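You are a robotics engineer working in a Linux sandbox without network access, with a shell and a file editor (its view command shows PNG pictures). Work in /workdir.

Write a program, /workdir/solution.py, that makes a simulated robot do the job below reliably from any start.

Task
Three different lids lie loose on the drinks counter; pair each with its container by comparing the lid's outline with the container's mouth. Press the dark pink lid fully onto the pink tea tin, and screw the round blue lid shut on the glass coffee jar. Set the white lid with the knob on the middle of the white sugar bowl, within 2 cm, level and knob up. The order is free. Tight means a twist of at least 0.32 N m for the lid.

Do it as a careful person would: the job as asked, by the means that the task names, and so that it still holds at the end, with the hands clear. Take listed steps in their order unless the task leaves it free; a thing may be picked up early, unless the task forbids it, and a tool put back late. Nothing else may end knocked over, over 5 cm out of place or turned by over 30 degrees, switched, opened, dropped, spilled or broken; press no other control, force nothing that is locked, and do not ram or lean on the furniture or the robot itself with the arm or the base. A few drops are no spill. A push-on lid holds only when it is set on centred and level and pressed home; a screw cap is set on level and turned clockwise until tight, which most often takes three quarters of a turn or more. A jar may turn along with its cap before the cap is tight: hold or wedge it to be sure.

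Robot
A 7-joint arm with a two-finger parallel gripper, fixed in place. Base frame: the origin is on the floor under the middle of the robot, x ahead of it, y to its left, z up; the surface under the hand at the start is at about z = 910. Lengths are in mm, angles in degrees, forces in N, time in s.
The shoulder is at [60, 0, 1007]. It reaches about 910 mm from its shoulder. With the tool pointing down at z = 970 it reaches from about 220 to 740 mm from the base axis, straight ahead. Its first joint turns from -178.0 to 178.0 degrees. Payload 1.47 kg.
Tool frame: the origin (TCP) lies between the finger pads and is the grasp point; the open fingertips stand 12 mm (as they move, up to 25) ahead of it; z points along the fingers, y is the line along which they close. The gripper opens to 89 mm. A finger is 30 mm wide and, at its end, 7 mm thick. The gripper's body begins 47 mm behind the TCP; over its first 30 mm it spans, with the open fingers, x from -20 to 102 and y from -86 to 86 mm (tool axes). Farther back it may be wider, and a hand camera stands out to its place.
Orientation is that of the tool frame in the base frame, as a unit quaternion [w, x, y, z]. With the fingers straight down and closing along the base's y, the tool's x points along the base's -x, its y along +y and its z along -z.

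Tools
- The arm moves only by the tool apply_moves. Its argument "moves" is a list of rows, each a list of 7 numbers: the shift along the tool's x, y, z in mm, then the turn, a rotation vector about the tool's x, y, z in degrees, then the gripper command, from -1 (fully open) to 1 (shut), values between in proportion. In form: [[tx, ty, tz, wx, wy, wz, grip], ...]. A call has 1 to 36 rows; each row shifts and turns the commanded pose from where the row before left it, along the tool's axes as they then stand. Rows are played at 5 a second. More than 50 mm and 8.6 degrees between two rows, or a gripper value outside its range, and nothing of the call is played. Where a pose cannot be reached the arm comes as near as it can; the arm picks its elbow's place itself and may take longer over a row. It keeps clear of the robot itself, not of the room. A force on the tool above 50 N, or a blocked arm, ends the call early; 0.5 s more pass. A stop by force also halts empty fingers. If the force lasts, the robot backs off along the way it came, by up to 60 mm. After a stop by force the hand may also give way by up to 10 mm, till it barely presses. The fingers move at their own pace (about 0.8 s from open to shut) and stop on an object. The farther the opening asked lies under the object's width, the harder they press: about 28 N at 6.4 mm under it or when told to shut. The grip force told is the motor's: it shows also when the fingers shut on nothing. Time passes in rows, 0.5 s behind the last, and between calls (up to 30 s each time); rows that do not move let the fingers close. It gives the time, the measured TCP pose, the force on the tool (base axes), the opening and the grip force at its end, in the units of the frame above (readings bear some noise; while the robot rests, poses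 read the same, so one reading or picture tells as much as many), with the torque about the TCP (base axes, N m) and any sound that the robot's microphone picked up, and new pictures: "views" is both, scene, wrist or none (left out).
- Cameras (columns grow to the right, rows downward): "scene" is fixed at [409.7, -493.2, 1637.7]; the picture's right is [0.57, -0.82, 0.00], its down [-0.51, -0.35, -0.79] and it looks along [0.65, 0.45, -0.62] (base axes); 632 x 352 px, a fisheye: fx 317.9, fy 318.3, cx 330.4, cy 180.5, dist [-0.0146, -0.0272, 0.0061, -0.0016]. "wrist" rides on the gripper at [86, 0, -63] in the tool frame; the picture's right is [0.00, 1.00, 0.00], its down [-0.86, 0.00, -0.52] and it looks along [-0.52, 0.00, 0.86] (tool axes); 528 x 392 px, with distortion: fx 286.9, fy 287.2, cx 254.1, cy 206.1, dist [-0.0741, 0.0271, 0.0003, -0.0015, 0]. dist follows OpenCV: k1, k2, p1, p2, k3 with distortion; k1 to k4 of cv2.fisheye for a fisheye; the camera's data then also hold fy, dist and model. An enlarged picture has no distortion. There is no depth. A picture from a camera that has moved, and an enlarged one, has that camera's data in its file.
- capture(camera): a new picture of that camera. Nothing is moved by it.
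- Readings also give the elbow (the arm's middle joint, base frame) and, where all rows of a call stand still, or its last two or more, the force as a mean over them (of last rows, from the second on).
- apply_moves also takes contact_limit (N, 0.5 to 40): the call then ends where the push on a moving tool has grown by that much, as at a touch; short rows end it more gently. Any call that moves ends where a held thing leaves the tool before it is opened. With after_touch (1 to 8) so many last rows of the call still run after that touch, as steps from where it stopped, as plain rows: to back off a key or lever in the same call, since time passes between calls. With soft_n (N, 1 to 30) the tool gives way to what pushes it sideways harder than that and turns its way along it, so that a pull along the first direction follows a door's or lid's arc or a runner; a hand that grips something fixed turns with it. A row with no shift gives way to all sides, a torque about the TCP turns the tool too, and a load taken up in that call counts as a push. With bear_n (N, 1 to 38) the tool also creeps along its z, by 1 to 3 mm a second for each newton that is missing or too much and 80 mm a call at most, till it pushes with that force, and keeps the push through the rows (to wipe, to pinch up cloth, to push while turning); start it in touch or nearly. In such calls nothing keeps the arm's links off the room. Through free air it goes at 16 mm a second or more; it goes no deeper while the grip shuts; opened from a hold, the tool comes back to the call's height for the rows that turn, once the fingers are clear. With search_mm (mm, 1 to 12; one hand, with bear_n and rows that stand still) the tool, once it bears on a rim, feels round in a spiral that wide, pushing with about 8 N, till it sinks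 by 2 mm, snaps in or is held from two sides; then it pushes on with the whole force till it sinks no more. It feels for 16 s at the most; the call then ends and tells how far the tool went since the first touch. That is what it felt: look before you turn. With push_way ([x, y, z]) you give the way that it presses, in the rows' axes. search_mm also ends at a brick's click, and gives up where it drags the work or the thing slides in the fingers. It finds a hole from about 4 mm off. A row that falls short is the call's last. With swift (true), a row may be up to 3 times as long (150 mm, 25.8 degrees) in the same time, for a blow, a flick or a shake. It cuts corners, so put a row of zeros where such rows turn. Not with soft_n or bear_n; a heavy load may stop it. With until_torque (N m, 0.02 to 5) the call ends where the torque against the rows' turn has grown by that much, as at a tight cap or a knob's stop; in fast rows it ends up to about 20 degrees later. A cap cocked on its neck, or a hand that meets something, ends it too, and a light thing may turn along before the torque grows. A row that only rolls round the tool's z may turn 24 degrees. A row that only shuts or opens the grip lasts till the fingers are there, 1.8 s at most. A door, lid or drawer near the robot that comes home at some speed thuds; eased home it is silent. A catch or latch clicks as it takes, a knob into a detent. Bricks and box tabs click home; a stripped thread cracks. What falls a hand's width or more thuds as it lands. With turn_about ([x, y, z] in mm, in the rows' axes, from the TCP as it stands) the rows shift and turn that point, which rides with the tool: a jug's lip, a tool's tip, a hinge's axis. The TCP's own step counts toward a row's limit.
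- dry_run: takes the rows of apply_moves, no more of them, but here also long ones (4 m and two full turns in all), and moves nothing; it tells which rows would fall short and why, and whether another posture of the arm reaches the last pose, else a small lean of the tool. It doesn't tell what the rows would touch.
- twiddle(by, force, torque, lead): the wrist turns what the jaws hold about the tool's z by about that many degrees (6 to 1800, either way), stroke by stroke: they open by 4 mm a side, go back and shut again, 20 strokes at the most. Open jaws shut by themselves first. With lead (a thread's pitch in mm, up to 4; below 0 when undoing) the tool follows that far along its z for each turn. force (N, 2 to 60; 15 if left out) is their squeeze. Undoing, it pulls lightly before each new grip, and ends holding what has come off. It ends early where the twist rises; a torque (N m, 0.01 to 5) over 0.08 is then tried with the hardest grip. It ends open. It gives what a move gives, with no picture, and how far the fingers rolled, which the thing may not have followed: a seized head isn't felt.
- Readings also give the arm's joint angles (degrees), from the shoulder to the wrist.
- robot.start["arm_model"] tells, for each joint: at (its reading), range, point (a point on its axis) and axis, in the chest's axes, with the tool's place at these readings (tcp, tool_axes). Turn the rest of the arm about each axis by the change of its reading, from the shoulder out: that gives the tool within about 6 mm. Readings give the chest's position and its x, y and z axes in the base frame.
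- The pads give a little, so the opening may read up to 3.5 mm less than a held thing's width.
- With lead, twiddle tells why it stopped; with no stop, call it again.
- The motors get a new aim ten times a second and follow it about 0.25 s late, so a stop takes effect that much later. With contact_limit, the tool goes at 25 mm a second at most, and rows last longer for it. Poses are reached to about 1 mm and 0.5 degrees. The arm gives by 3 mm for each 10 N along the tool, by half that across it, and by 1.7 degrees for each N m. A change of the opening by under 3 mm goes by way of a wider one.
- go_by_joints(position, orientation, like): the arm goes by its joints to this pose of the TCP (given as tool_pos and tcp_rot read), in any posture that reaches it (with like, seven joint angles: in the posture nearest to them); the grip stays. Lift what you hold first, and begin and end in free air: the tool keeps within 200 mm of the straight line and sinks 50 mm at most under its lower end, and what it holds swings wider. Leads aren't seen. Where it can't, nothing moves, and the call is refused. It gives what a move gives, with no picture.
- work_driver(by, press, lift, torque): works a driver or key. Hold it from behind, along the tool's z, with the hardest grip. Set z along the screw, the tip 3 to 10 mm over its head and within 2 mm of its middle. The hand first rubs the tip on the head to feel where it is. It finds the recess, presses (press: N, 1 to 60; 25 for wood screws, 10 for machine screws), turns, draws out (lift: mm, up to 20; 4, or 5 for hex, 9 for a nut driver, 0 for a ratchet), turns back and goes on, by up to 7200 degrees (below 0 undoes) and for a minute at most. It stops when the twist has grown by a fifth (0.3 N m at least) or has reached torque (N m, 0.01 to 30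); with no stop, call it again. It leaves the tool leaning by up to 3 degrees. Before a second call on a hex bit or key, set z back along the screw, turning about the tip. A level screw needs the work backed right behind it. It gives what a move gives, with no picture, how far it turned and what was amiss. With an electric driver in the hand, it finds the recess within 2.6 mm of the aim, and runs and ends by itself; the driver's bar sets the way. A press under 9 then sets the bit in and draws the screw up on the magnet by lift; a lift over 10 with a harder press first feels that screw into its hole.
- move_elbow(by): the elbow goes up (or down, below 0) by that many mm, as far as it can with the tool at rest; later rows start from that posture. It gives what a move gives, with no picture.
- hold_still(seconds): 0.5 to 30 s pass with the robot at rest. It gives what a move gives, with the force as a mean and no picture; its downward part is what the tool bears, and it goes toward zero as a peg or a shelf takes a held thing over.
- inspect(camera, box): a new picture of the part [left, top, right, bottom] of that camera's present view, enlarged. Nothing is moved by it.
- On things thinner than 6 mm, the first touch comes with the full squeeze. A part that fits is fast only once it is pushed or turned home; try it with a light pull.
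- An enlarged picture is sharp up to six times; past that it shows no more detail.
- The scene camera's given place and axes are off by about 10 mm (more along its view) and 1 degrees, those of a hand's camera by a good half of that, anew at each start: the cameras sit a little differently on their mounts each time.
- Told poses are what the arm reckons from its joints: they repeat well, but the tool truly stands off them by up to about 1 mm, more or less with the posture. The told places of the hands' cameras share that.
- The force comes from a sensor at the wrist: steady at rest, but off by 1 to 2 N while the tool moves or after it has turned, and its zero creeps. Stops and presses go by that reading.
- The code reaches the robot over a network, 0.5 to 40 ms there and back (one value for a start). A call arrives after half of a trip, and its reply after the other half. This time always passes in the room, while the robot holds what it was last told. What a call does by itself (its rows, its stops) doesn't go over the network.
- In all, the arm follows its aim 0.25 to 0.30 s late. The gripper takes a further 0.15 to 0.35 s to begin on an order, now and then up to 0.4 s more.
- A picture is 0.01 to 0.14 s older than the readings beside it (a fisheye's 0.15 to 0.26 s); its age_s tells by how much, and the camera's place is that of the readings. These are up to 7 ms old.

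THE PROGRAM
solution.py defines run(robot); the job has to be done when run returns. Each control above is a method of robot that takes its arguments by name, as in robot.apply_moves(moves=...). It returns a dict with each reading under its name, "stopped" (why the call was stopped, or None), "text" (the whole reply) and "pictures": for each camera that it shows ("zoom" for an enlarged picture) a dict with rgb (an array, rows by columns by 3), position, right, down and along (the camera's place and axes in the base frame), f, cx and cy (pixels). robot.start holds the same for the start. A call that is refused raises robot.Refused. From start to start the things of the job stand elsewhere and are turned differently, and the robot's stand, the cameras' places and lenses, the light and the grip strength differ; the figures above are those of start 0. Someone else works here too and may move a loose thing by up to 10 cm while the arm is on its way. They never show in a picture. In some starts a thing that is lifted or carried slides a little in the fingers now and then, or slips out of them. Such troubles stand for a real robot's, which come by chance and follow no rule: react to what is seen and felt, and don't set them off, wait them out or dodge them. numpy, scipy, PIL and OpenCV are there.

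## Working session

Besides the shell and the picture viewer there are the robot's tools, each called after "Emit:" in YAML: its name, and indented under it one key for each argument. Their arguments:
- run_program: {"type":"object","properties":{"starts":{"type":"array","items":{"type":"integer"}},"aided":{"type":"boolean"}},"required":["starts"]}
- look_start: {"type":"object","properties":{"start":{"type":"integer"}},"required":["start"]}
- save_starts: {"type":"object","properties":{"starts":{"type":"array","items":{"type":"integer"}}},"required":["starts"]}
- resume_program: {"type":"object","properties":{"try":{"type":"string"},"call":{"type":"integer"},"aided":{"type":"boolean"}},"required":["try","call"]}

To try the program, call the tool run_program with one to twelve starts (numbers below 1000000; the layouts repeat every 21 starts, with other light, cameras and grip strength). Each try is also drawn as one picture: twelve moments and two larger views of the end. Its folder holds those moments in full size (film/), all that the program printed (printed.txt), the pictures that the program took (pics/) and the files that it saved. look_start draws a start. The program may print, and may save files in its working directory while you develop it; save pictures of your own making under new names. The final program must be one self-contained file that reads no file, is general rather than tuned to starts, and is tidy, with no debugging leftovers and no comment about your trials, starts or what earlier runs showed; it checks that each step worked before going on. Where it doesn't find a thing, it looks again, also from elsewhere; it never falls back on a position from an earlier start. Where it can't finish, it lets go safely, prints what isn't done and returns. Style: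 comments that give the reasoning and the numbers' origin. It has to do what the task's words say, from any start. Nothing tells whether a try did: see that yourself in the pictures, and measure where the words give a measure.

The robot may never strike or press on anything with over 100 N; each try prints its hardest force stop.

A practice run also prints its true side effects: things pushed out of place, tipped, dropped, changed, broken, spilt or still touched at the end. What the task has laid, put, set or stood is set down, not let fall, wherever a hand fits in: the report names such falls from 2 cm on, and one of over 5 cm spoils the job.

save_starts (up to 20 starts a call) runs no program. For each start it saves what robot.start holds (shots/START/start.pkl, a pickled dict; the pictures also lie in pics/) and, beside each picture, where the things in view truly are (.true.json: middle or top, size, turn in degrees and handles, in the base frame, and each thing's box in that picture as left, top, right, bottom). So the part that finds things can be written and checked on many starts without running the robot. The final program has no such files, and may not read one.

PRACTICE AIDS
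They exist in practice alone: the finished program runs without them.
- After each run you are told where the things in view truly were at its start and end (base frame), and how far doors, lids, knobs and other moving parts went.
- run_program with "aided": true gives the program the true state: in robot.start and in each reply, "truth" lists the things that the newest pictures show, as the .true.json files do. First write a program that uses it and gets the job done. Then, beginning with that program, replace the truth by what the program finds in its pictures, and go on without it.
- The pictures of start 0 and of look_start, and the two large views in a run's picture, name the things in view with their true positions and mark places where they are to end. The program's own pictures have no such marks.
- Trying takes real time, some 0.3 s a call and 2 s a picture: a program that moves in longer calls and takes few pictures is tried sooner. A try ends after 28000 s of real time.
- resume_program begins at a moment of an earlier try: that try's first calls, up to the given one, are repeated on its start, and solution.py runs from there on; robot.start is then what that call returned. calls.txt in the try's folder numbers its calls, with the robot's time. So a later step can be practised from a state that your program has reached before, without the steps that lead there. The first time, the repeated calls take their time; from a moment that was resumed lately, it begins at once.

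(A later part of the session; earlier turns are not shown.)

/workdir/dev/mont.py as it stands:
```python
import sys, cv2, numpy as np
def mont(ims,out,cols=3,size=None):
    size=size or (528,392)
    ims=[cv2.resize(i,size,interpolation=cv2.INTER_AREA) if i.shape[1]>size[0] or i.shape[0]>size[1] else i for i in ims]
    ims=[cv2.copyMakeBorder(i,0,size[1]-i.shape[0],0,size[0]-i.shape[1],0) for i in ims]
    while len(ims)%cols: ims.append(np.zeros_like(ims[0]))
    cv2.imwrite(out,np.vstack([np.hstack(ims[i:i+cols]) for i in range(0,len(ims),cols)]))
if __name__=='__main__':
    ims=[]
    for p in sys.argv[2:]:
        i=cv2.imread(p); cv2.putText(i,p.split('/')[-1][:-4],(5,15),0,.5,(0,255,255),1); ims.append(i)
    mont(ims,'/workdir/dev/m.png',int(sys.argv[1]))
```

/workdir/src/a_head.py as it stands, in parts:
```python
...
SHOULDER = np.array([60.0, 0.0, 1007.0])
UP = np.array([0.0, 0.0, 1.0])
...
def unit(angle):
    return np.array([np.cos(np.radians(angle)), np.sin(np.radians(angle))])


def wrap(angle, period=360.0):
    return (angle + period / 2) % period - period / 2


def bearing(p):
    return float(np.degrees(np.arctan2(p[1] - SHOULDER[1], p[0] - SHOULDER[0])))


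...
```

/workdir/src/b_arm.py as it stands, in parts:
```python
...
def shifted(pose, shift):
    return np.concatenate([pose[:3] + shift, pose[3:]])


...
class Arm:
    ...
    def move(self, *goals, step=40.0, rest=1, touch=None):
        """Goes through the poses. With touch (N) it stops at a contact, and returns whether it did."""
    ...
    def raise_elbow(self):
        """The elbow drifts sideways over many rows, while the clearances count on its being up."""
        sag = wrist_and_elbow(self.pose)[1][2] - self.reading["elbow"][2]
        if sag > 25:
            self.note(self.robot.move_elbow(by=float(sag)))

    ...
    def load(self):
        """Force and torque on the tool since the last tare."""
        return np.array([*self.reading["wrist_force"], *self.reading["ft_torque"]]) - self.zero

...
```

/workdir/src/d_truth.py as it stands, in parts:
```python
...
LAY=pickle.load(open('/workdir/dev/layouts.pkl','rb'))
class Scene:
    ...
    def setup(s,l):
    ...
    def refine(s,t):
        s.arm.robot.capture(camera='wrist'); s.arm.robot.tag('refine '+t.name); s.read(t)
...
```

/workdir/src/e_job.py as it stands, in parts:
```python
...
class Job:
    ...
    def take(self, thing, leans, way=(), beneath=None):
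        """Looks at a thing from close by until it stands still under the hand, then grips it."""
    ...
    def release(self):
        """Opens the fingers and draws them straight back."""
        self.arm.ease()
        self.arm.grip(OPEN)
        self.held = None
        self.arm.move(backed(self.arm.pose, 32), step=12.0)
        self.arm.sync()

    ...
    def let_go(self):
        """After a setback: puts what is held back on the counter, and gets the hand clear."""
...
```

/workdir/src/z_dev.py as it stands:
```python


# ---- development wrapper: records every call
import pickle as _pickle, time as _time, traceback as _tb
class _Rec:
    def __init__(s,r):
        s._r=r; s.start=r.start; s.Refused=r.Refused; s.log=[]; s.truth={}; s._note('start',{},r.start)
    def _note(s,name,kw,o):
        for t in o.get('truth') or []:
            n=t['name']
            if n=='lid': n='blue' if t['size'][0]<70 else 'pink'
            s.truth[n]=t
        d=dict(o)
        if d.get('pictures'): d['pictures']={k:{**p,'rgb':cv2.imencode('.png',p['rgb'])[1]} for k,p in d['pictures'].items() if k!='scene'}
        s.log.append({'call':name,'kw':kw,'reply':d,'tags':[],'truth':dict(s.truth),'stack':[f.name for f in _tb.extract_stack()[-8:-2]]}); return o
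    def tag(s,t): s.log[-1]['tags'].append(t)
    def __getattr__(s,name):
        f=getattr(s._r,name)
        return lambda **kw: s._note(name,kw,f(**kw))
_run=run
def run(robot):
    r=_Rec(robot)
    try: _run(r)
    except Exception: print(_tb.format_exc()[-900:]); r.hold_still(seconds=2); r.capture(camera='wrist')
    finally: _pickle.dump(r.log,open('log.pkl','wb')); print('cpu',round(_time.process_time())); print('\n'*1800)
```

Emit:
run_program:
  starts: [9,18,2,0]
  aided: true

```text
start 9: the program ran to its end; ended at 49 s after 29 calls; force stops 0; side effects: none; picture: runs/015_start9/film.png
truly, at the start (base frame, mm): tea tin middle [687.0, 374.0, 966.0], turned 136.0 degrees; sugar bowl lid middle [289.0, 508.0, 928.0], turned -15.0 degrees; sugar bowl middle [430.0, 385.0, 942.0], turned -58.0 degrees; coffee jar middle [638.0, 540.0, 991.0], turned -162.0 degrees; lid middle [321.0, 264.0, 923.0], turned 135.0 degrees; lid middle [448.0, 194.0, 919.0], turned 135.0 degrees
truly, at the end (base frame, mm): tea tin middle [687.0, 374.0, 966.0], turned 136.0 degrees; sugar bowl lid middle [364.0, 520.0, 928.0], turned -11.0 degrees; sugar bowl middle [430.0, 385.0, 942.0], turned -58.0 degrees; coffee jar middle [638.0, 540.0, 991.0], turned -162.0 degrees; paper cup middle [137.0, 533.0, 965.0], turned -25.0 degrees; water jug middle [420.0, 618.0, 1015.0], turned -65.0 degrees; sponge middle [156.0, 693.0, 926.0]; lid middle [321.0, 264.0, 923.0], turned 135.0 degrees; spray bottle middle [283.0, 806.0, 1045.0], turned -45.0 degrees; lid middle [448.0, 194.0, 919.0], turned 135.0 degrees
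Traceback (most recent call last):
  File "solution.py", line 743, in run
    try: _run(r)
         ~~~~^^^
  File "solution.py", line 714, in run
    job.cover_bowl()
    ~~~~~~~~~~~~~~^^
  File "solution.py", line 629, in cover_bowl
    self.take(lid, [lean])
    ~~~~~~~~~^^^^^^^^^^^^^
  File "solution.py", line 474, in take
    raise Setback(f"the {thing.name} has moved")
<run_path>.Setback: the sugar bowl lid has moved

cpu 2

start 18: the program ran to its end; ended at 314 s after 202 calls; force stops 0; side effects: none; picture: runs/015_start18/film.png
truly, at the start (base frame, mm): tea tin middle [25.0, -707.0, 966.0], turned 171.0 degrees; sugar bowl lid middle [417.0, -335.0, 928.0], turned 175.0 degrees; sugar bowl middle [291.0, -565.0, 942.0], turned -47.0 degrees; coffee jar middle [439.0, -511.0, 991.0], turned -68.0 degrees; lid middle [297.0, -360.0, 923.0], turned 0.0 degrees; lid middle [157.0, -400.0, 919.0], turned 0.0 degrees
truly, at the end (base frame, mm): tea tin middle [25.0, -706.0, 966.0], turned 171.0 degrees; sugar bowl lid middle [290.0, -565.0, 986.0], turned 135.0 degrees; sugar bowl middle [291.0, -565.0, 942.0], turned -47.0 degrees; coffee jar middle [440.0, -510.0, 991.0], turned -116.0 degrees; lid middle [440.0, -510.0, 1064.0], turned 74.0 degrees; kitchen scale middle [-100.0, -470.0, 919.0], turned 180.0 degrees; lid middle [25.0, -706.0, 1017.0], turned -9.0 degrees; kitchen scale tare button middle [-155.0, -384.0, 929.0], slid to -0.0 (shut 0.0, open 2.0); paper cup middle [617.0, -420.0, 965.0], turned -160.0 degrees
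truly, parts that move: kitchen scale tare button slides from 0 (shut) to 2 (open) mm: -0 at the start, -0 to -0 on the way, -0 at the end; left drinks counter cupboard door turns from 0 (shut) to 94 (open) degrees: 0 at the start, 0 to 0 on the way, 0 at the end; spray bottle trigger turns from 0 (shut) to 20 (open) degrees: -0 at the start, -0 to -0 on the way, -0 at the end
.13 -0.07  0.06]
stroke stopped in row 21: the torque grew by the amount asked; the commanded pose is now the measured one [ 4.079e+02 -4.623e+02  1.075e+03 -9.280e+01  6.000e-01] [ 0.64 -0.51  0.06  0.03 -0.09  0.  ]
blue touch 1077.6114468580001
deeper [ 1.70e-01  3.05e+00  4.33e+01  2.30e-01  5.50e-01 -2.00e-02]
deeper [ 3.70e-01  2.75e+00  4.30e+01  2.50e-01  5.60e-01 -3.00e-02]
twist [ 0.07  1.35 42.9   0.21  0.63  0.29]
twist [ 0.27  0.65 42.6   0.12  0.55  0.34]
twist [ 1.07 -0.85 43.3   0.18  0.54  0.28]
twist [-0.43 -0.75 43.8   0.13  0.76  0.34]
twist [-1.93 -3.25 42.4   0.11  0.84  0.42]
twist [-2.53 -2.15 43.1   0.1   0.76  0.39]
free [ 0.27 -0.35  0.8   0.06  0.07  0.  ]
cpu 6

start 2: the program ran to its end; ended at 55 s after 36 calls; force stops 0; side effects: sugar bowl lid was not pressed home; picture: runs/015_start2/film.png
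truly, at the start (base frame, mm): tea tin middle [523.0, 351.0, 966.0], turned -130.0 degrees; sugar bowl lid middle [180.0, 449.0, 928.0], turned -179.0 degrees; sugar bowl middle [325.0, 394.0, 942.0], turned 34.0 degrees; coffee jar middle [523.0, 614.0, 991.0], turned 11.0 degrees; kitchen scale tare button middle [523.0, 21.0, 929.0], slid to -0.0 (shut 0.0, open 2.0); kitchen scale middle [544.0, 120.0, 919.0], turned -45.0 degrees; lid middle [312.0, 199.0, 919.0], turned 135.0 degrees; lid middle [185.0, 269.0, 923.0], turned 135.0 degrees
truly, at the end (base frame, mm): tea tin middle [523.0, 351.0, 966.0], turned -130.0 degrees; sugar bowl lid middle [298.0, 339.0, 950.0], turned 160.0 degrees; sugar bowl middle [325.0, 394.0, 942.0], turned 34.0 degrees; coffee jar middle [523.0, 614.0, 991.0], turned 11.0 degrees; lid middle [185.0, 269.0, 923.0], turned 135.0 degrees; lid middle [312.0, 199.0, 919.0], turned 135.0 degrees; water jug middle [283.0, 623.0, 1015.0], turned -65.0 degrees; kitchen scale middle [544.0, 120.0, 919.0], turned -45.0 degrees; paper cup middle [1.0, 538.0, 965.0], turned -25.0 degrees
truly, parts that move: kitchen scale tare button slides from 0 (shut) to 2 (open) mm: -0 at the start, -0 to -0 on the way, -0 at the end
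in hand sugar bowl lid [ 0.5  7.  71.3] 79
Traceback (most recent call last):
  File "solution.py", line 743, in run
    try: _run(r)
         ~~~~^^^
  File "solution.py", line 714, in run
    job.cover_bowl()
    ~~~~~~~~~~~~~~^^
  File "solution.py", line 630, in cover_bowl
    above = self.offer(lid, bowl, heading)
  File "solution.py", line 610, in offer
    arm.move(shifted(pose, UP * 6), rest=0, step=20.0)
    ~~~~~~~~^^^^^^^^^^^^^^^^^^^^^^^^^^^^^^^^^^^^^^^^^^
  File "solution.py", line 161, in move
    raise Setback(reply["stopped"] or "a pose was out of reach")
<run_path>.Setback: stopped in row 2: the held thing left the tool; the commanded pose is now the measured one

cpu 2

start 0: the program ran to its end; ended at 47 s after 29 calls; force stops 0; side effects: none; picture: runs/015_start0/film.png
truly, at the start (base frame, mm): tea tin middle [422.0, 469.0, 966.0], turned 110.0 degrees; sugar bowl lid middle [124.0, 409.0, 928.0], turned 164.0 degrees; sugar bowl middle [344.0, 320.0, 942.0], turned -46.0 degrees; coffee jar middle [568.0, 521.0, 991.0], turned 40.0 degrees; lid middle [178.0, 263.0, 923.0], turned 135.0 degrees; lid middle [305.0, 192.0, 919.0], turned 135.0 degrees
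truly, at the end (base frame, mm): tea tin middle [422.0, 469.0, 966.0], turned 110.0 degrees; sugar bowl lid middle [215.0, 382.0, 928.0], turned 165.0 degrees; sugar bowl middle [344.0, 320.0, 942.0], turned -46.0 degrees; coffee jar middle [568.0, 521.0, 991.0], turned 40.0 degrees; lid middle [178.0, 263.0, 923.0], turned 135.0 degrees; paper cup middle [-6.0, 532.0, 965.0], turned -25.0 degrees; water jug middle [277.0, 617.0, 1015.0], turned -65.0 degrees; lid middle [305.0, 192.0, 919.0], turned 135.0 degrees; sponge middle [85.0, 764.0, 926.0]
truly, parts that move: kitchen scale tare button slides from 0 (shut) to 2 (open) mm: -0 at the start, -0 to -0 on the way, -0 at the end
Traceback (most recent call last):
  File "solution.py", line 743, in run
    try: _run(r)
         ~~~~^^^
  File "solution.py", line 714, in run
    job.cover_bowl()
    ~~~~~~~~~~~~~~^^
  File "solution.py", line 629, in cover_bowl
    self.take(lid, [lean])
    ~~~~~~~~~^^^^^^^^^^^^^
  File "solution.py", line 474, in take
    raise Setback(f"the {thing.name} has moved")
<run_path>.Setback: the sugar bowl lid has moved

cpu 2
```

```bash
cd /workdir && cat > dev/show.py <<'E'
import pickle,sys,numpy as np
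L=pickle.load(open(f'/workdir/runs/{sys.argv[1]}/log.pkl','rb'))
a,b=int(sys.argv[2]),int(sys.argv[3]); names=sys.argv[4:]
for i,e in list(enumerate(L))[a:b]:
    r=e['reply']; kw={k:v for k,v in e['kw'].items() if k!='moves'}
    o=f"{i} {'/'.join(e['stack'][-3:])} {len(e['kw'].get('moves',[])) or e['call']} {kw or ''}"
    if 'tool_pos' in r: o+=f" t{r['time']} {r['tool_pos']} F{r['wrist_force']} T{r['ft_torque']} o{r['opening']} g{r['grip_force']} {r.get('heard','')} {(r['stopped'] or '').split(';')[0]}"
    for n in names:
        t=e['truth'].get(n)
        if t: o+=f" | {t['centre']} y{t['yaw']} t{t['tilt']}"
    print(o.replace(', ',',').replace('.0,',',').replace('.0]',']'))
E
python3 dev/show.py 015_start2 25 40 'sugar bowl lid'; python3 dev/mont.py 3 $(ls runs/015_start2/pics/*wrist.png | tail -3)
```

```text
25 run/survey/move 20  t40.1 [282.7,308,1150.1] F[-1.9,-1,0.1] T[0.21,-0.32,0] o88.9 g0.1   | [180,449,928] y-179.0 t0
26 take/travel/move 6  t42.8 [179.1,448.9,1013] F[-2.1,-1.3,-0.1] T[0.25,-0.36,0] o88.9 g0.0   | [180,449,928] y-179.0 t0
27 cover_bowl/take/refine capture {'camera': 'wrist'} | [180,449,928] y-179.0 t0
28 take/settle/move 2  t43.8 [179.6,449.2,992.9] F[-1.8,-1.1,0.2] T[0.22,-0.3,0] o88.9 g0.0   | [180,449,928] y-179.0 t0
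29 cover_bowl/take/move 8 {'contact_limit': 5.0} t45.9 [179.7,449,957.9] F[0.3,0.3,0.2] T[-0.05,0.05,0] o88.9 g0.1   | [180,449,928] y-179.0 t0
30 cover_bowl/take/grip 2  t47.8 [179.8,449,958] F[0.4,0.3,0.3] T[-0.04,0.04,-0.01] o19.1 g28.0   | [180,449,928] y-179.0 t0
31 cover_bowl/offer/move 4  t49.1 [180.2,448.9,983.4] F[0.1,0.4,-0.6] T[-0.05,0.01,-0.01] o19.1 g28.3   | [181,449,953] y-179.0 t0
32 offer/travel/move 9  t51.6 [290.8,342.6,1039.3] F[-0.1,0.4,0.2] T[-0.04,-0.03,0] o0.0 g22.2   | [297,339,950] y160.0 t79
33 cover_bowl/offer/refine capture {'camera': 'wrist'} | [297,339,950] y160.0 t79
34 cover_bowl/offer/move 5  t52.3 [290.9,343.5,1039.5] F[-0.8,0,0.1] T[-0.01,-0.1,0] o0.0 g22.9  stopped in row 2: the held thing left the tool | [298,339,950] y160.0 t79
35 _run_code/<module>/run hold_still {'seconds': 2} t54.8 [290.3,342.9,1039.8] F[-0.4,0.3,0] T[-0.03,-0.06,0] o0.0 g23.1   | [298,339,950] y160.0 t79
36 _run_code/<module>/run capture {'camera': 'wrist'} | [298,339,950] y160.0 t79
```

View /workdir/dev/m.png

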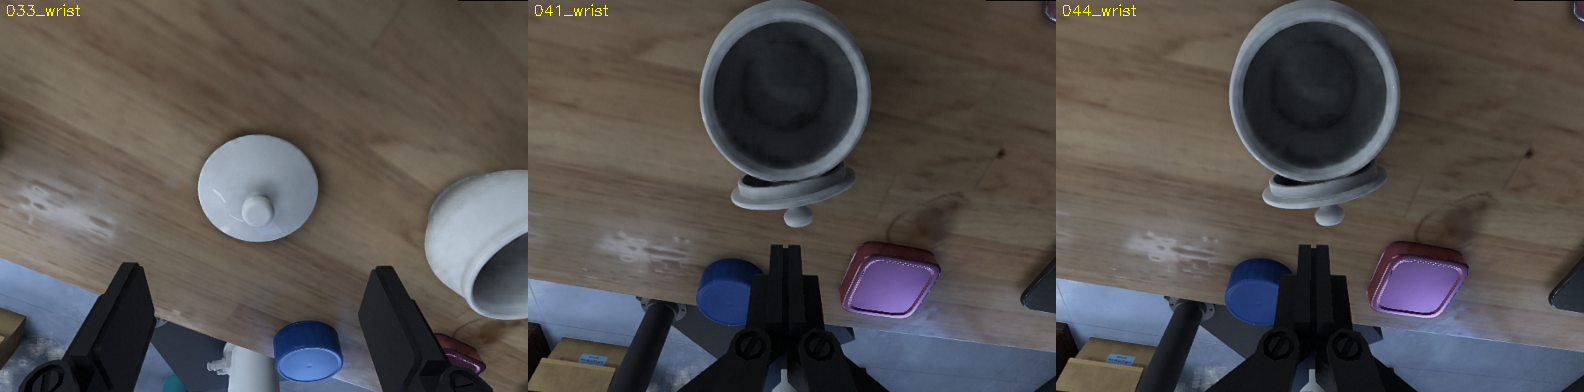

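```bash
cd /workdir && cat > dev/e7.py <<'E'

def run(robot):
    job=Job(robot); s=job.scene; a=job.arm; tr=robot.truth
    k=min(LAY,key=lambda k:sum(np.linalg.norm(np.subtract(LAY[k][n]['centre'],t['centre'])) for n,t in tr.items() if n in LAY[k]))
    s.setup(LAY[k])
    for t in s.things: t.xy=np.array(LAY[k][t.name]['centre'][:2]); t.yaw=LAY[k][t.name]['yaw']
    a.move(np.array([*a.pose[:3],bearing(a.pose),0])); a.raise_elbow()
    m=np.mean([bearing(t.xy) for t in s.things])
    P=lambda b,r,z,l,h=0:np.array([*(SHOULDER[:2]+r*unit(b)),z,b+h,l])
    a.move(*[P(b,360,1150,0) for b in np.linspace(a.pose[3],m,6)])
    for lid,h in ((s.pink_lid,125),(s.blue_lid,175),(s.white_lid,80))*2:
        for _ in range(3):
            try: job.take(lid,[0]); break
            except Setback as e: print(e,robot.truth[lid.name]['centre']); job.let_go(); robot.hold_still(seconds=2); s.refine(lid)
        else: continue
        g=a.pose.copy(); t0=a.reading['time']; last=None
        def rep():
            nonlocal last
            k=robot.truth[lid.name]; p=np.array([*(a.axes.T@(k['centre']-a.position)),k['tilt'],wrap(k['yaw']-a.pose[3])])
            if last is None or np.abs(p-last).max()>1.7: print(lid.name,'t',round(a.reading['time']-t0,1),'h',round(a.position[2]-g[2]),p.round(0),'o',a.reading['opening'],'g',a.reading['grip_force'],a.reading.get('heard','')); last=p
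        rep()
        try:
            side=np.append(unit(bearing(g)+90),0)
            for d in (UP*12,UP*h/2,UP*h,UP*h+side*15,UP*h-side*15,UP*h+side*15,UP*h,UP*h,UP*h/2,UP*15):
                a.move(shifted(g,d),step=25.0,rest=0); rep()
            a.move(shifted(a.pose,-UP*30),step=3.0,touch=3.0)
        except Setback as e: print(str(e)[:45]); rep(); robot.hold_still(seconds=2); print('LANDED',robot.truth[lid.name]['centre'],robot.truth[lid.name]['tilt'],'from',g[:2].round())
        job.release(); s.refine(lid)
E
cat src/a_head.py src/b_arm.py src/c_space.py src/d_truth.py src/e_job.py dev/e7.py src/z_dev.py > solution.py
```

```text
(no output)
```

Emit:
run_program:
  starts: [2,23,44,9,30,51]
  aided: true

```text
start 2: the program ran to its end; ended at 134 s after 113 calls; force stops 0; side effects: none; picture: runs/016_start2/film.png
truly, at the start (base frame, mm): tea tin middle [523.0, 351.0, 966.0], turned -130.0 degrees; sugar bowl lid middle [180.0, 449.0, 928.0], turned -179.0 degrees; sugar bowl middle [325.0, 394.0, 942.0], turned 34.0 degrees; coffee jar middle [523.0, 614.0, 991.0], turned 11.0 degrees; kitchen scale tare button middle [523.0, 21.0, 929.0], slid to -0.0 (shut 0.0, open 2.0); kitchen scale middle [544.0, 120.0, 919.0], turned -45.0 degrees; lid middle [312.0, 199.0, 919.0], turned 135.0 degrees; lid middle [185.0, 269.0, 923.0], turned 135.0 degrees
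truly, at the end (base frame, mm): tea tin middle [523.0, 351.0, 966.0], turned -130.0 degrees; sugar bowl lid middle [186.0, 449.0, 928.0], turned -180.0 degrees; sugar bowl middle [325.0, 394.0, 942.0], turned 34.0 degrees; coffee jar middle [523.0, 614.0, 991.0], turned 11.0 degrees; water jug middle [283.0, 623.0, 1015.0], turned -65.0 degrees; lid middle [185.0, 270.0, 923.0], turned 136.0 degrees; paper cup middle [1.0, 538.0, 965.0], turned -25.0 degrees; lid middle [311.0, 199.0, 919.0], turned 135.0 degrees; sponge middle [85.0, 764.0, 926.0]; spray bottle middle [212.0, 877.0, 1045.0], turned -45.0 degrees
truly, parts that move: kitchen scale tare button slides from 0 (shut) to 2 (open) mm: -0 at the start, -0 to -0 on the way, -0 at the end
pink t 0.0 h -1 [-1.  0.  8.  0. 90.] o 81.7 g 27.9 
pink t 3.0 h 124 [-1.  0. 12.  0. 90.] o 81.7 g 27.8 
blue t 0.0 h 0 [ 0. -0. 10.  0. 70.] o 65.2 g 27.7 
sugar bowl lid t 0.0 h 0 [ -0.  -0.  30.   0. 106.] o 19.1 g 28.2 
pink t 0.0 h 0 [-0. -0.  9.  0. 90.] o 81.7 g 28.0 
pink t 2.9 h 125 [-0.  0. 12.  0. 90.] o 81.7 g 27.9 
blue t 0.0 h 0 [ 1. -0. 10.  0. 70.] o 65.2 g 28.0 
sugar bowl lid t 0.0 h 0 [  0.   0.  29.   0. 106.] o 19.1 g 27.9 
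sugar bowl lid t 1.6 h 40 [  2.   6.  69.   0. 105.] o 7.9 g 1.9 
stopped in row 2: the held thing left the too
sugar bowl lid t 2.6 h 63 [  1.   6.  93.   0. 105.] o 0.0 g 22.9 
LANDED [186.0, 449.0, 928.0] 0 from [180. 449.]
cpu 2

start 23: the program ran to its end; ended at 158 s after 127 calls; force stops 0; side effects: none; picture: runs/016_start23/film.png
truly, at the start (base frame, mm): tea tin middle [523.0, 351.0, 966.0], turned -130.0 degrees; sugar bowl lid middle [180.0, 449.0, 928.0], turned -179.0 degrees; sugar bowl middle [325.0, 394.0, 942.0], turned 34.0 degrees; coffee jar middle [523.0, 614.0, 991.0], turned 11.0 degrees; lid middle [312.0, 199.0, 919.0], turned 135.0 degrees; kitchen scale tare button middle [523.0, 21.0, 929.0], slid to -0.0 (shut 0.0, open 2.0); kitchen scale middle [544.0, 120.0, 919.0], turned -45.0 degrees
truly, at the end (base frame, mm): tea tin middle [523.0, 351.0, 966.0], turned -130.0 degrees; sugar bowl lid middle [132.0, 500.0, 928.0], turned -178.0 degrees; sugar bowl middle [325.0, 394.0, 942.0], turned 34.0 degrees; coffee jar middle [523.0, 614.0, 991.0], turned 11.0 degrees; paper cup middle [1.0, 538.0, 965.0], turned -25.0 degrees; water jug middle [283.0, 623.0, 1015.0], turned -65.0 degrees; lid middle [184.0, 269.0, 923.0], turned 143.0 degrees; lid middle [312.0, 199.0, 919.0], turned 135.0 degrees; spray bottle middle [212.0, 877.0, 1045.0], turned -45.0 degrees
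truly, parts that move: kitchen scale tare button slides from 0 (shut) to 2 (open) mm: -0 at the start, -0 to -0 on the way, -0 at the end; left drinks counter cupboard door turns from 0 (shut) to 94 (open) degrees: 0 at the start, 0 to 0 on the way, 0 at the end
pink t 0.0 h 0 [-0. -0.  9.  0. 90.] o 81.5 g 26.6 
blue t 0.0 h 0 [-0. -0. 10.  0. 70.] o 65.5 g 26.9 
blue t 3.6 h 175 [ 0. -1. 10.  0. 75.] o 64.7 g 25.7 
the sugar bowl lid has moved [133.0, 499.0, 928.0]
sugar bowl lid t 0.0 h 0 [ 0. -1. 30.  0. 66.] o 19.6 g 27.1 
sugar bowl lid t 5.6 h 80 [-0. -1. 30.  0. 70.] o 19.6 g 27.0 
pink t 0.0 h 1 [-1. -0.  9.  0. 90.] o 81.5 g 27.3 
blue t 0.0 h 0 [-0. -1. 10.  0. 75.] o 64.7 g 26.8 
blue t 4.4 h 176 [ 0. -0.  5.  0. 78.] o 64.4 g 25.7 
sugar bowl lid t 0.0 h 0 [-0.  0. 30.  0. 70.] o 19.6 g 26.8 
cpu 2

start 44: the program ran to its end; ended at 149 s after 122 calls; force stops 0; side effects: none; picture: runs/016_start44/film.png
truly, at the start (base frame, mm): tea tin middle [523.0, 351.0, 966.0], turned -130.0 degrees; sugar bowl lid middle [180.0, 449.0, 928.0], turned -179.0 degrees; sugar bowl middle [325.0, 394.0, 942.0], turned 34.0 degrees; coffee jar middle [523.0, 614.0, 991.0], turned 11.0 degrees; lid middle [312.0, 199.0, 919.0], turned 135.0 degrees; lid middle [185.0, 269.0, 923.0], turned 135.0 degrees; kitchen scale middle [544.0, 120.0, 919.0], turned -45.0 degrees; kitchen scale tare button middle [523.0, 21.0, 929.0], slid to -0.0 (shut 0.0, open 2.0); water jug middle [283.0, 623.0, 1015.0], turned -65.0 degrees
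truly, at the end (base frame, mm): tea tin middle [523.0, 351.0, 966.0], turned -130.0 degrees; sugar bowl lid middle [181.0, 449.0, 928.0], turned 180.0 degrees; sugar bowl middle [325.0, 394.0, 942.0], turned 34.0 degrees; coffee jar middle [523.0, 614.0, 991.0], turned 11.0 degrees; lid middle [185.0, 270.0, 923.0], turned 137.0 degrees; paper cup middle [1.0, 538.0, 965.0], turned -25.0 degrees; water jug middle [283.0, 623.0, 1015.0], turned -65.0 degrees; lid middle [312.0, 198.0, 919.0], turned 135.0 degrees; sponge middle [85.0, 764.0, 926.0]; spray bottle middle [212.0, 877.0, 1045.0], turned -45.0 degrees
truly, parts that move: kitchen scale tare button slides from 0 (shut) to 2 (open) mm: -0 at the start, -0 to -0 on the way, -0 at the end
pink t 0.0 h -1 [-0.  0.  8.  0. 90.] o 81.5 g 27.5 
pink t 2.1 h 62 [-1. -1. 14.  0. 89.] o 81.5 g 27.8 
blue t 0.0 h 0 [ 0. -0. 10.  0. 70.] o 65.2 g 28.0 
sugar bowl lid t 0.0 h 0 [  0.   1.  30.   0. 106.] o 19.3 g 27.7 
sugar bowl lid t 8.2 h 40 [  0.   1.  31.   0. 104.] o 19.3 g 27.6 
pink t 0.0 h 0 [-0.  0.  8.  0. 90.] o 81.5 g 27.3 
blue t 0.0 h 0 [ 0. -1. 11.  0. 70.] o 65.2 g 28.1 
blue t 3.6 h 175 [ 1. -1. 11.  0. 72.] o 65.2 g 27.2 
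sugar bowl lid t 0.0 h -1 [ -0.  -0.  29.   0. 105.] o 19.3 g 28.0 
cpu 2

start 9: the program ran to its end; ended at 150 s after 121 calls; force stops 0; side effects: none; picture: runs/016_start9/film.png
truly, at the start (base frame, mm): tea tin middle [687.0, 374.0, 966.0], turned 136.0 degrees; sugar bowl lid middle [289.0, 508.0, 928.0], turned -15.0 degrees; sugar bowl middle [430.0, 385.0, 942.0], turned -58.0 degrees; coffee jar middle [638.0, 540.0, 991.0], turned -162.0 degrees; lid middle [321.0, 264.0, 923.0], turned 135.0 degrees; lid middle [448.0, 194.0, 919.0], turned 135.0 degrees
truly, at the end (base frame, mm): tea tin middle [687.0, 374.0, 966.0], turned 136.0 degrees; sugar bowl lid middle [289.0, 508.0, 928.0], turned -15.0 degrees; sugar bowl middle [430.0, 385.0, 942.0], turned -58.0 degrees; coffee jar middle [638.0, 540.0, 991.0], turned -162.0 degrees; paper cup middle [137.0, 533.0, 965.0], turned -25.0 degrees; water jug middle [420.0, 618.0, 1015.0], turned -65.0 degrees; sponge middle [156.0, 693.0, 926.0]; lid middle [321.0, 266.0, 923.0], turned 135.0 degrees; spray bottle middle [283.0, 806.0, 1045.0], turned -45.0 degrees; lid middle [449.0, 194.0, 919.0], turned 135.0 degrees
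truly, parts that move: kitchen scale tare button slides from 0 (shut) to 2 (open) mm: -0 at the start, -0 to -0 on the way, -0 at the end
pink t 0.0 h 1 [ 0. -0.  9.  0. 90.] o 81.7 g 27.6 
blue t 0.0 h 0 [  0.  -0.  11.   0. 120.] o 65.5 g 28.1 
sugar bowl lid t 0.0 h -1 [  -1.   -0.   29.    0. -126.] o 19.5 g 27.9 
pink t 0.0 h 0 [ 0. -0.  8.  0. 90.] o 81.7 g 27.7 
blue t 0.0 h 0 [  0.   0.  10.   0. 120.] o 65.5 g 27.8 
sugar bowl lid t 0.0 h 0 [  -1.    0.   30.    0. -126.] o 19.5 g 27.9 
cpu 2

start 30: the program ran to its end; ended at 141 s after 116 calls; force stops 0; side effects: none; picture: runs/016_start30/film.png
truly, at the start (base frame, mm): tea tin middle [687.0, 374.0, 966.0], turned 136.0 degrees; sugar bowl lid middle [289.0, 508.0, 928.0], turned -15.0 degrees; sugar bowl middle [430.0, 385.0, 942.0], turned -58.0 degrees; coffee jar middle [638.0, 540.0, 991.0], turned -163.0 degrees; lid middle [321.0, 264.0, 923.0], turned 135.0 degrees; paper cup middle [137.0, 533.0, 965.0], turned -25.0 degrees
truly, at the end (base frame, mm): tea tin middle [687.0, 374.0, 966.0], turned 136.0 degrees; sugar bowl lid middle [289.0, 508.0, 928.0], turned -15.0 degrees; sugar bowl middle [430.0, 385.0, 942.0], turned -58.0 degrees; coffee jar middle [638.0, 540.0, 991.0], turned -163.0 degrees; paper cup middle [137.0, 533.0, 965.0], turned -25.0 degrees; water jug middle [420.0, 618.0, 1015.0], turned -65.0 degrees; sponge middle [156.0, 693.0, 926.0]; spray bottle middle [283.0, 806.0, 1045.0], turned -45.0 degrees; lid middle [353.0, 198.0, 923.0], turned -85.0 degrees; lid middle [449.0, 193.0, 919.0], turned 135.0 degrees
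truly, parts that move: kitchen scale tare button slides from 0 (shut) to 2 (open) mm: -0 at the start, -0 to -0 on the way, -0 at the end
pink t 0.0 h 0 [-0.  1.  9.  0. 90.] o 81.6 g 22.9 
blue t 0.0 h 0 [  0.  -0.  10.   0. 120.] o 65.5 g 22.6 
blue t 3.4 h 175 [  4.  19. 164.  66. 139.] o 59.5 g 2.1 
stopped in row 1: the held thing left the too
blue t 4.4 h 175 [  21.   85.  185.  180. -100.] o 0.0 g 16.7 
LANDED [353.0, 198.0, 923.0] 180 from [321. 264.]
sugar bowl lid t 0.0 h 0 [   0.   -0.   30.    0. -126.] o 19.6 g 22.9 
pink t 0.0 h 1 [-1.  0.  9.  0. 90.] o 81.6 g 23.1 
blue t 0.0 h 0 [ -0.  -0.  11. 180. -89.] o 65.5 g 22.8 
sugar bowl lid t 0.0 h 0 [   1.    0.   30.    0. -126.] o 19.6 g 23.1 
cpu 3

start 51: the program ran to its end; ended at 151 s after 121 calls; force stops 0; side effects: none; picture: runs/016_start51/film.png
truly, at the start (base frame, mm): tea tin middle [687.0, 374.0, 966.0], turned 136.0 degrees; sugar bowl lid middle [289.0, 508.0, 928.0], turned -15.0 degrees; sugar bowl middle [430.0, 385.0, 942.0], turned -58.0 degrees; coffee jar middle [638.0, 540.0, 991.0], turned -162.0 degrees; lid middle [321.0, 264.0, 923.0], turned 135.0 degrees; lid middle [448.0, 194.0, 919.0], turned 135.0 degrees; kitchen scale middle [615.0, 49.0, 919.0], turned -45.0 degrees
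truly, at the end (base frame, mm): tea tin middle [687.0, 374.0, 966.0], turned 136.0 degrees; sugar bowl lid middle [290.0, 509.0, 928.0], turned -15.0 degrees; sugar bowl middle [430.0, 385.0, 942.0], turned -58.0 degrees; coffee jar middle [638.0, 540.0, 991.0], turned -162.0 degrees; paper cup middle [137.0, 533.0, 965.0], turned -25.0 degrees; water jug middle [420.0, 618.0, 1015.0], turned -65.0 degrees; lid middle [322.0, 264.0, 923.0], turned 135.0 degrees; spray bottle middle [283.0, 806.0, 1045.0], turned -45.0 degrees; spray bottle trigger middle [257.0, 832.0, 1135.0], turned to -0.0 degrees (shut 0.0, open 20.0); lid middle [450.0, 194.0, 919.0], turned 135.0 degrees
truly, parts that move: kitchen scale tare button slides from 0 (shut) to 2 (open) mm: -0 at the start, -0 to -0 on the way, -0 at the end; spray bottle trigger turns from 0 (shut) to 20 (open) degrees: -0 at the start, -0 to -0 on the way, -0 at the end
pink t 0.0 h 1 [ 0.  1.  9.  0. 90.] o 81.6 g 27.3 
blue t 0.0 h -1 [ -0.   0.  10.   0. 120.] o 65.5 g 27.5 
sugar bowl lid t 0.0 h -1 [   0.    0.   29.    0. -126.] o 19.7 g 28.0 
pink t 0.0 h 0 [-0. -0.  8.  0. 90.] o 81.6 g 27.3 
blue t 0.0 h 0 [  0.   1.  11.   0. 120.] o 65.5 g 27.7 
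sugar bowl lid t 0.0 h 1 [   0.   -0.   31.    0. -126.] o 19.7 g 27.7 
cpu 2
```

```bash
cd /workdir && python3 dev/mont.py 4 $(ls runs/016_start30/pics/*wrist.png | tail -12 | head -8)
```

```text
(no output)
```

View /workdir/dev/m.png

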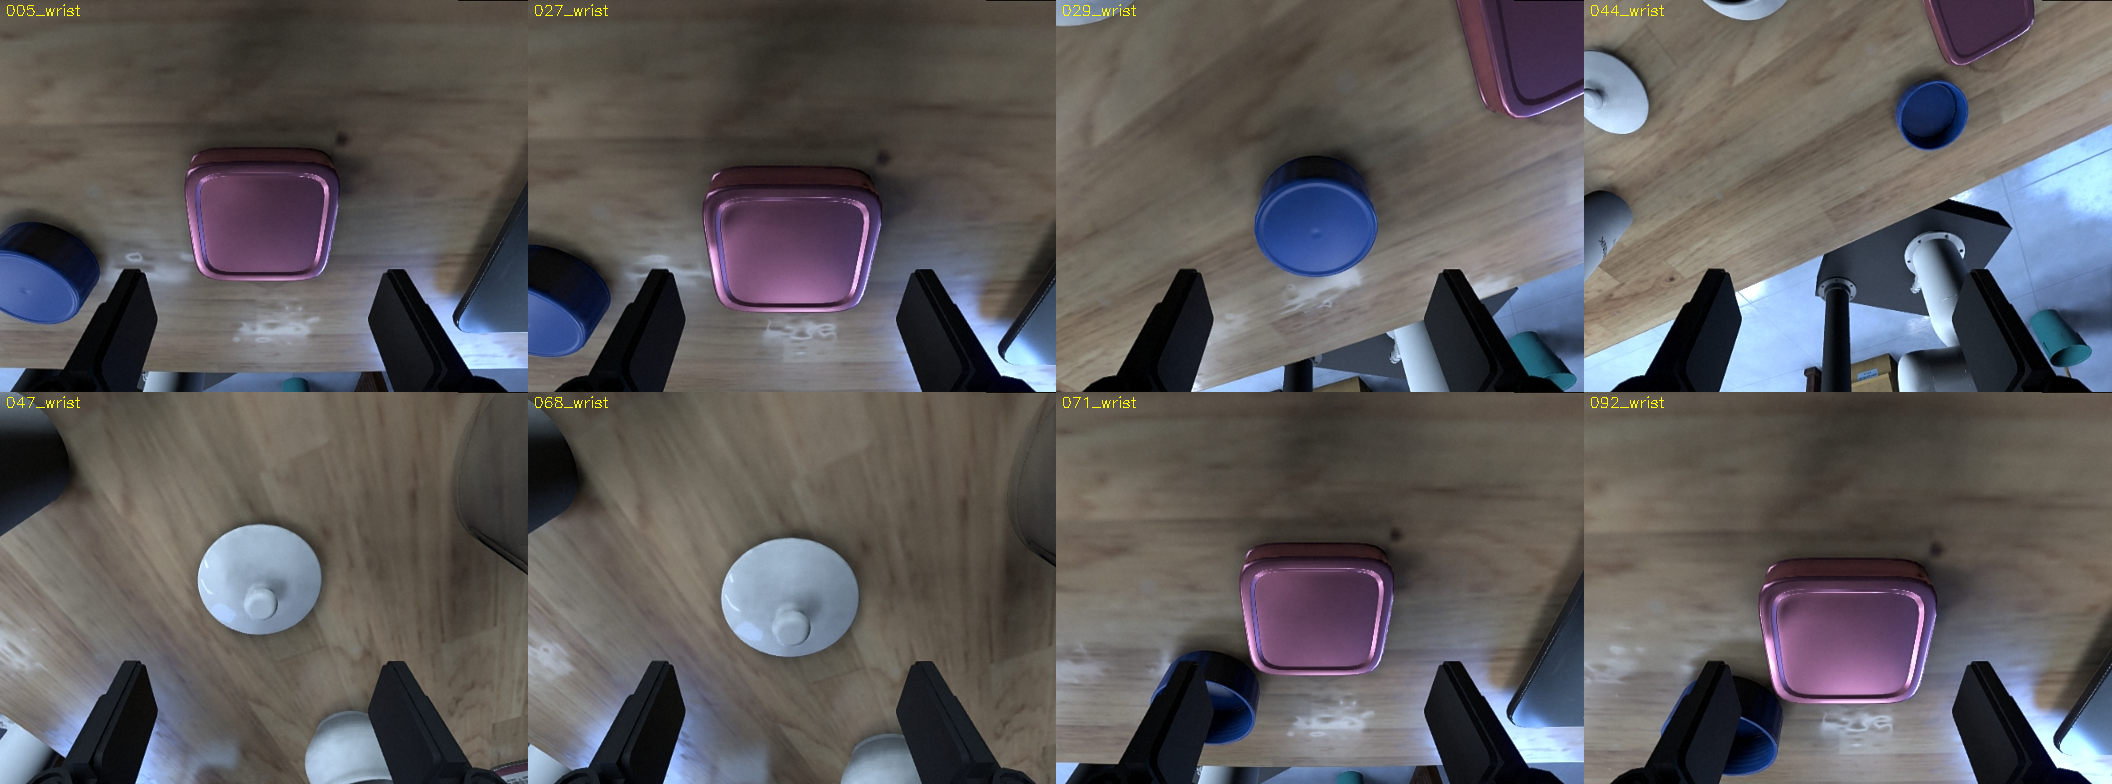

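```bash
cd /workdir && python3 dev/show.py 015_start18 0 300 blue 'coffee jar' | awk '$1>=128 && $1<=178' | sed -e 's/close_jar\///' -e 's/run\///g' | cut -c1-230; grep -v '^ *$' runs/015_start18/printed.txt | head -9
```

```text
128 take/travel/move 19  t193.0 [296.6,-359.5,988.6] F[-0.2,0.1,0] T[-0.02,-0.03,0] o88.5 g0.1   | [297,-360,923] y0.0 t0 | [407,-459,991] y-67.0 t0
129 take/refine capture {'camera': 'wrist'} | [297,-360,923] y0.0 t0 | [407,-459,991] y-67.0 t0
130 take/settle/move 2  t193.9 [296.9,-359.5,968.6] F[-0.1,0,-0.2] T[-0.01,-0.02,0.01] o88.5 g0.0   | [297,-360,923] y0.0 t0 | [407,-459,991] y-67.0 t0
131 take/settle/move 2  t194.9 [297,-359.4,968.7] F[0,-0.1,-0.4] T[0.01,-0.01,0.01] o88.5 g0.0   | [297,-360,923] y0.0 t0 | [407,-459,991] y-67.0 t0
132 take/move 8 {'contact_limit': 5.0} t197.0 [297.4,-360.3,933.4] F[0.2,0.2,0.8] T[-0.03,0.04,0] o88.5 g0.1   | [297,-360,923] y0.0 t0 | [407,-459,991] y-67.0 t0
133 take/grip 2  t199.1 [297.4,-360.3,933.6] F[0.4,0.2,0.2] T[-0.03,0.07,-0.01] o65.5 g27.6   | [298,-360,923] y0.0 t0 | [407,-459,991] y-67.0 t0
134 offer/move 4  t200.4 [297.5,-360.1,958.7] F[0.2,0.3,0.5] T[-0.04,0.03,-0.01] o65.5 g27.4   | [298,-360,948] y0.0 t0 | [407,-459,991] y-67.0 t0
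135 offer/travel/move 13  t203.8 [369.8,-409.6,1111.8] F[0.1,0.3,0.2] T[-0.04,0.02,-0.01] o64.7 g26.1   | [369,-408,1102] y21.0 t1 | [407,-459,991] y-67.0 t0
136 offer/refine capture {'camera': 'wrist'} | [369,-407,1102] y21.0 t1 | [407,-459,991] y-67.0 t0
137 offer/move 4  t205.2 [408.1,-461.3,1107.2] F[0.2,0.1,0.8] T[-0.01,0.04,-0.01] o64.7 g25.3   | [407,-459,1097] y21.0 t1 | [407,-459,991] y-67.0 t0
138 offer/settle/move 2  t206.1 [408.2,-461.4,1100.9] F[0.2,0.2,0.5] T[-0.03,0.04,0] o64.7 g26.3   | [407,-459,1090] y21.0 t1 | [407,-459,991] y-67.0 t0
139 offer/tare hold_still {'seconds': 0.5} t207.2 [408.2,-461.4,1100.8] F[0.3,0.3,0.8] T[-0.04,0.06,0] o64.7 g26.2   | [407,-459,1090] y21.0 t1 | [407,-459,991] y-67.0 t0
140 lower/move 17 {'contact_limit': 3.0} t210.6 [407.9,-461,1077] F[-0.8,0.3,-0.1] T[-0.04,-0.05,-0.01] o64.7 g25.9  stopped in row 15: the force on the tool changed by as much as was asked | [407,-459,1067] y21.0 t1 | [407,-458,9
141 bear 4 {'bear_n': 14.0} t212.0 [407.7,-460.9,1077] F[-2.1,3.4,14.6] T[0.1,0.24,-0.05] o64.7 g26.3   | [407,-459,1067] y21.0 t1 | [407,-458,992] y-67.0 t1
142 bear 11 {'bear_n': 14,'until_torque': 0.12} t215.5 [407.9,-462.1,1076.4] F[0.5,-0.1,14.6] T[0.06,0.38,0.03] o64.7 g26.2   | [409,-460,1066] y-38.0 t0 | [409,-460,992] y-76.0 t0
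143 ease/nudge 2  t216.5 [408,-462,1076.4] F[-0.7,-0.7,2.5] T[-0.13,0.28,0.01] o64.7 g25.7   | [409,-460,1066] y-38.0 t0 | [409,-460,992] y-76.0 t0
144 grip 2  t217.8 [408.3,-461.6,1074.8] F[-0.7,0,-0.1] T[-0.01,-0.11,0.01] o88.8 g0.1   | [410,-460,1066] y-38.0 t0 | [410,-460,991] y-76.0 t0
145 settle/move 20  t222.4 [408.9,-461.7,1073.5] F[-0.4,0.1,-0.2] T[0,-0.05,0] o88.8 g0.0   | [410,-460,1066] y-38.0 t0 | [410,-460,991] y-76.0 t0
146 settle/move 2  t223.3 [407.4,-461.6,1074.4] F[-0.1,0,-0.5] T[-0.01,-0.01,0] o88.8 g0.0   | [410,-460,1066] y-38.0 t0 | [410,-460,991] y-76.0 t0
147 tare hold_still {'seconds': 0.5} t224.3 [407.3,-461.7,1075.1] F[-0.3,0,-0.4] T[0.01,-0.05,0] o88.8 g0.0   | [410,-460,1066] y-38.0 t0 | [410,-460,991] y-76.0 t0
148 grip 2  t226.4 [407.1,-461,1075.8] F[-0.4,1.2,2.2] T[-0.04,-0.03,0] o65.2 g28.1   | [410,-461,1066] y-38.0 t0 | [410,-460,992] y-76.0 t0
149 bear 4 {'bear_n': 14.0} t227.8 [407.1,-461.1,1075.8] F[-1.9,4.5,13.4] T[0.13,0.09,-0.01] o65.2 g27.7   | [410,-461,1066] y-38.0 t0 | [410,-460,992] y-76.0 t0
150 bear 23 {'bear_n': 14,'until_torque': 0.12} t234.9 [409.2,-462.7,1074.8] F[2.6,-0.2,14.2] T[-0.12,-0.12,0.06] o65.2 g28.3   | [408,-465,1065] y-157.0 t1 | [410,-465,992] y-89.0 t1
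151 ease/nudge 2  t235.8 [408.6,-462,1074.7] F[1.2,-1.3,3.1] T[-0.11,-0.18,0.04] o65.2 g27.9   | [408,-464,1065] y-157.0 t1 | [409,-465,992] y-89.0 t1
152 ease/nudge 2  t237.6 [407.6,-461.8,1074.8] F[-0.5,-0.1,-2.7] T[-0.03,-0.1,0.01] o65.2 g27.4   | [407,-464,1065] y-158.0 t1 | [407,-463,992] y-89.0 t1
153 grip 2  t239.7 [407.8,-461.6,1075.3] F[-1,0,0] T[-0.01,-0.16,0] o88.8 g0.0   | [408,-463,1065] y-158.0 t0 | [408,-463,991] y-89.0 t0
154 settle/move 20  t244.2 [407.7,-462.1,1075.7] F[-0.7,0.1,-0.4] T[0,-0.11,0.01] o88.8 g0.1   | [408,-463,1065] y-158.0 t0 | [408,-463,991] y-89.0 t0
155 tare hold_still {'seconds': 0.5} t245.2 [407.8,-462,1075.5] F[-0.4,0.2,-0.7] T[-0.03,-0.06,0] o88.8 g0.1   | [408,-463,1065] y-158.0 t0 | [408,-463,991] y-89.0 t0
156 grip 2  t247.3 [407.7,-462.5,1076] F[-0.2,-0.5,-0.5] T[-0.02,-0.06,0] o65.5 g27.4   | [408,-462,1065] y-158.0 t0 | [408,-463,992] y-89.0 t0
157 bear 4 {'bear_n': 14.0} t248.7 [407.6,-462.4,1076] F[-1,-1,14.1] T[0.33,0.09,0.04] o65.5 g27.6   | [408,-462,1065] y-158.0 t0 | [408,-463,992] y-89.0 t0
158 bear 24 {'bear_n': 14,'until_torque': 0.12} t253.5 [407.9,-462.3,1075] F[0,-0.3,-0.4] T[0,-0.15,0] o65.5 g27.8  stopped in row 21: the torque grew by the amount asked | [408,-462,1064] y103.0 t0 | [408,-462,992] y-98.0 t0
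159 release/grip 2  t255.1 [407.7,-462.7,1074.9] F[-0.7,-0.2,-0.6] T[0.03,-0.11,0] o88.8 g0.1   | [408,-462,1064] y103.0 t0 | [408,-462,991] y-98.0 t0
160 release/move 4  t256.4 [407.8,-462.4,1106.4] F[-0.8,-0.2,-0.3] T[0.04,-0.13,0.01] o88.8 g0.1   | [408,-462,1064] y103.0 t0 | [408,-462,991] y-98.0 t0
161 refine capture {'camera': 'wrist'} | [408,-462,1064] y103.0 t0 | [408,-462,991] y-98.0 t0
162 fingertips_on/settle/move 12  t259.4 [407.2,-462.2,1109] F[-0.3,0,-0.3] T[0.01,-0.06,0] o88.8 g0.1   | [408,-462,1064] y103.0 t0 | [408,-462,991] y-98.0 t0
163 fingertips_on/settle/move 2  t260.3 [408.9,-462.4,1108.1] F[-0.4,0.2,-0.3] T[-0.02,-0.05,0] o88.8 g0.0   | [408,-462,1064] y103.0 t0 | [408,-462,991] y-98.0 t0
164 fingertips_on/grip 2  t262.1 [408.9,-462.4,1108.2] F[-0.4,0.2,-0.4] T[-0.03,-0.06,0] o42.0 g0.0   | [408,-462,1064] y103.0 t0 | [408,-462,991] y-98.0 t0
165 fingertips_on/tare hold_still {'seconds': 0.5} t263.1 [408.9,-462.4,1108.2] F[-0.6,0.1,-0.3] T[-0.01,-0.09,0] o42.0 g0.1   | [408,-462,1064] y103.0 t0 | [408,-462,991] y-98.0 t0
166 fingertips_on/lower/move 8 {'contact_limit': 3.0} t265.0 [408.7,-461.6,1100.9] F[-0.3,0.4,0.7] T[-0.05,-0.05,0] o42.0 g0.0  stopped in row 7: the force on the tool changed by as much as was asked | [408,-462,1064] y103.0 t0 | 
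167 bear 8 {'bear_n': 38.0} t267.1 [408.4,-461.2,1099.3] F[-0.9,4,37.8] T[0.32,0.35,-0.02] o45.9 g10.8   | [408,-462,1064] y103.0 t0 | [408,-462,991] y-98.0 t0
168 nudge 2  t268.1 [408.5,-460.5,1099.1] F[-0.2,3.1,42.8] T[0.22,0.46,-0.02] o46.8 g12.8   | [408,-462,1064] y103.0 t0 | [408,-462,991] y-98.0 t0
169 nudge 2  t269.0 [408.6,-460.5,1099.1] F[0,2.8,42.5] T[0.24,0.47,-0.03] o46.8 g13.1   | [408,-462,1064] y103.0 t0 | [408,-462,991] y-98.0 t0
170 nudge 4  t270.4 [408.8,-460.2,1099] F[-0.3,1.4,42.4] T[0.2,0.54,0.29] o46.8 g12.8   | [408,-462,1064] y98.0 t0 | [408,-462,991] y-98.0 t0
171 nudge 4  t271.7 [409,-460.7,1098.8] F[-0.1,0.7,42.1] T[0.11,0.46,0.34] o46.8 g12.3   | [408,-463,1064] y93.0 t0 | [408,-463,991] y-99.0 t0
172 nudge 4  t273.1 [408.3,-461.9,1098.9] F[0.7,-0.8,42.8] T[0.17,0.45,0.28] o46.8 g12.0   | [407,-463,1064] y89.0 t0 | [408,-464,991] y-103.0 t0
173 nudge 4  t274.4 [407.1,-463,1098.8] F[-0.8,-0.7,43.3] T[0.12,0.67,0.34] o46.8 g12.0   | [406,-464,1064] y84.0 t0 | [406,-464,991] y-108.0 t0
174 nudge 4  t275.8 [405.9,-463.6,1098.9] F[-2.3,-3.2,41.9] T[0.1,0.75,0.42] o46.8 g12.6   | [405,-464,1064] y79.0 t0 | [405,-464,991] y-112.0 t0
175 nudge 4  t277.1 [405.1,-463.1,1098.9] F[-2.9,-2.1,42.6] T[0.09,0.67,0.39] o46.8 g12.5   | [404,-464,1064] y74.0 t0 | [404,-464,991] y-116.0 t0
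176 release/ease/nudge 2  t278.0 [405.8,-462.8,1100.3] F[-2.5,-2.6,9.2] T[-0.11,0.12,0.05] o42.3 g1.9   | [405,-463,1064] y74.0 t0 | [404,-463,992] y-117.0 t0
177 release/ease/nudge 2  t279.3 [407,-462.1,1100.7] F[-0.1,-0.3,-0.1] T[0.06,-0.03,0] o42.0 g0.0  stopped in row 2: the held thing left the tool | [404,-464,1064] y74.0 t0 | [404,-464,991] y-117.0 t0
178 release/grip 2  t281.0 [406.8,-462.2,1100.6] F[-0.1,0,0.1] T[0.01,-0.01,0] o88.8 g0.1   | [404,-464,1064] y74.0 t0 | [404,-464,991] y-117.0 t0
in hand sugar bowl lid [ 0.7 -0.5 11.3] 0
white top 1003.9979597900367
in hand pink [-0.  -0.7  5.8] 0
pink top 1041.6950114961612 1027.4950114961612 
pink touch 1028.240370893528
pink pressed 1025.9896185793232 snap [ 1.690e+00  4.980e+00  2.972e+01  4.700e-01 -1.000e-02 -1.000e-02]
in hand blue [-2.6 -0.9 -3.2] 1
blue top 1080.1960529710723
stroke None [ 4.0790e+02 -4.6210e+02  1.0764e+03 -1.1250e+02  4.0000e-01] [ 0.1  -0.3  14.18  0.1   0.32  0.03]
```

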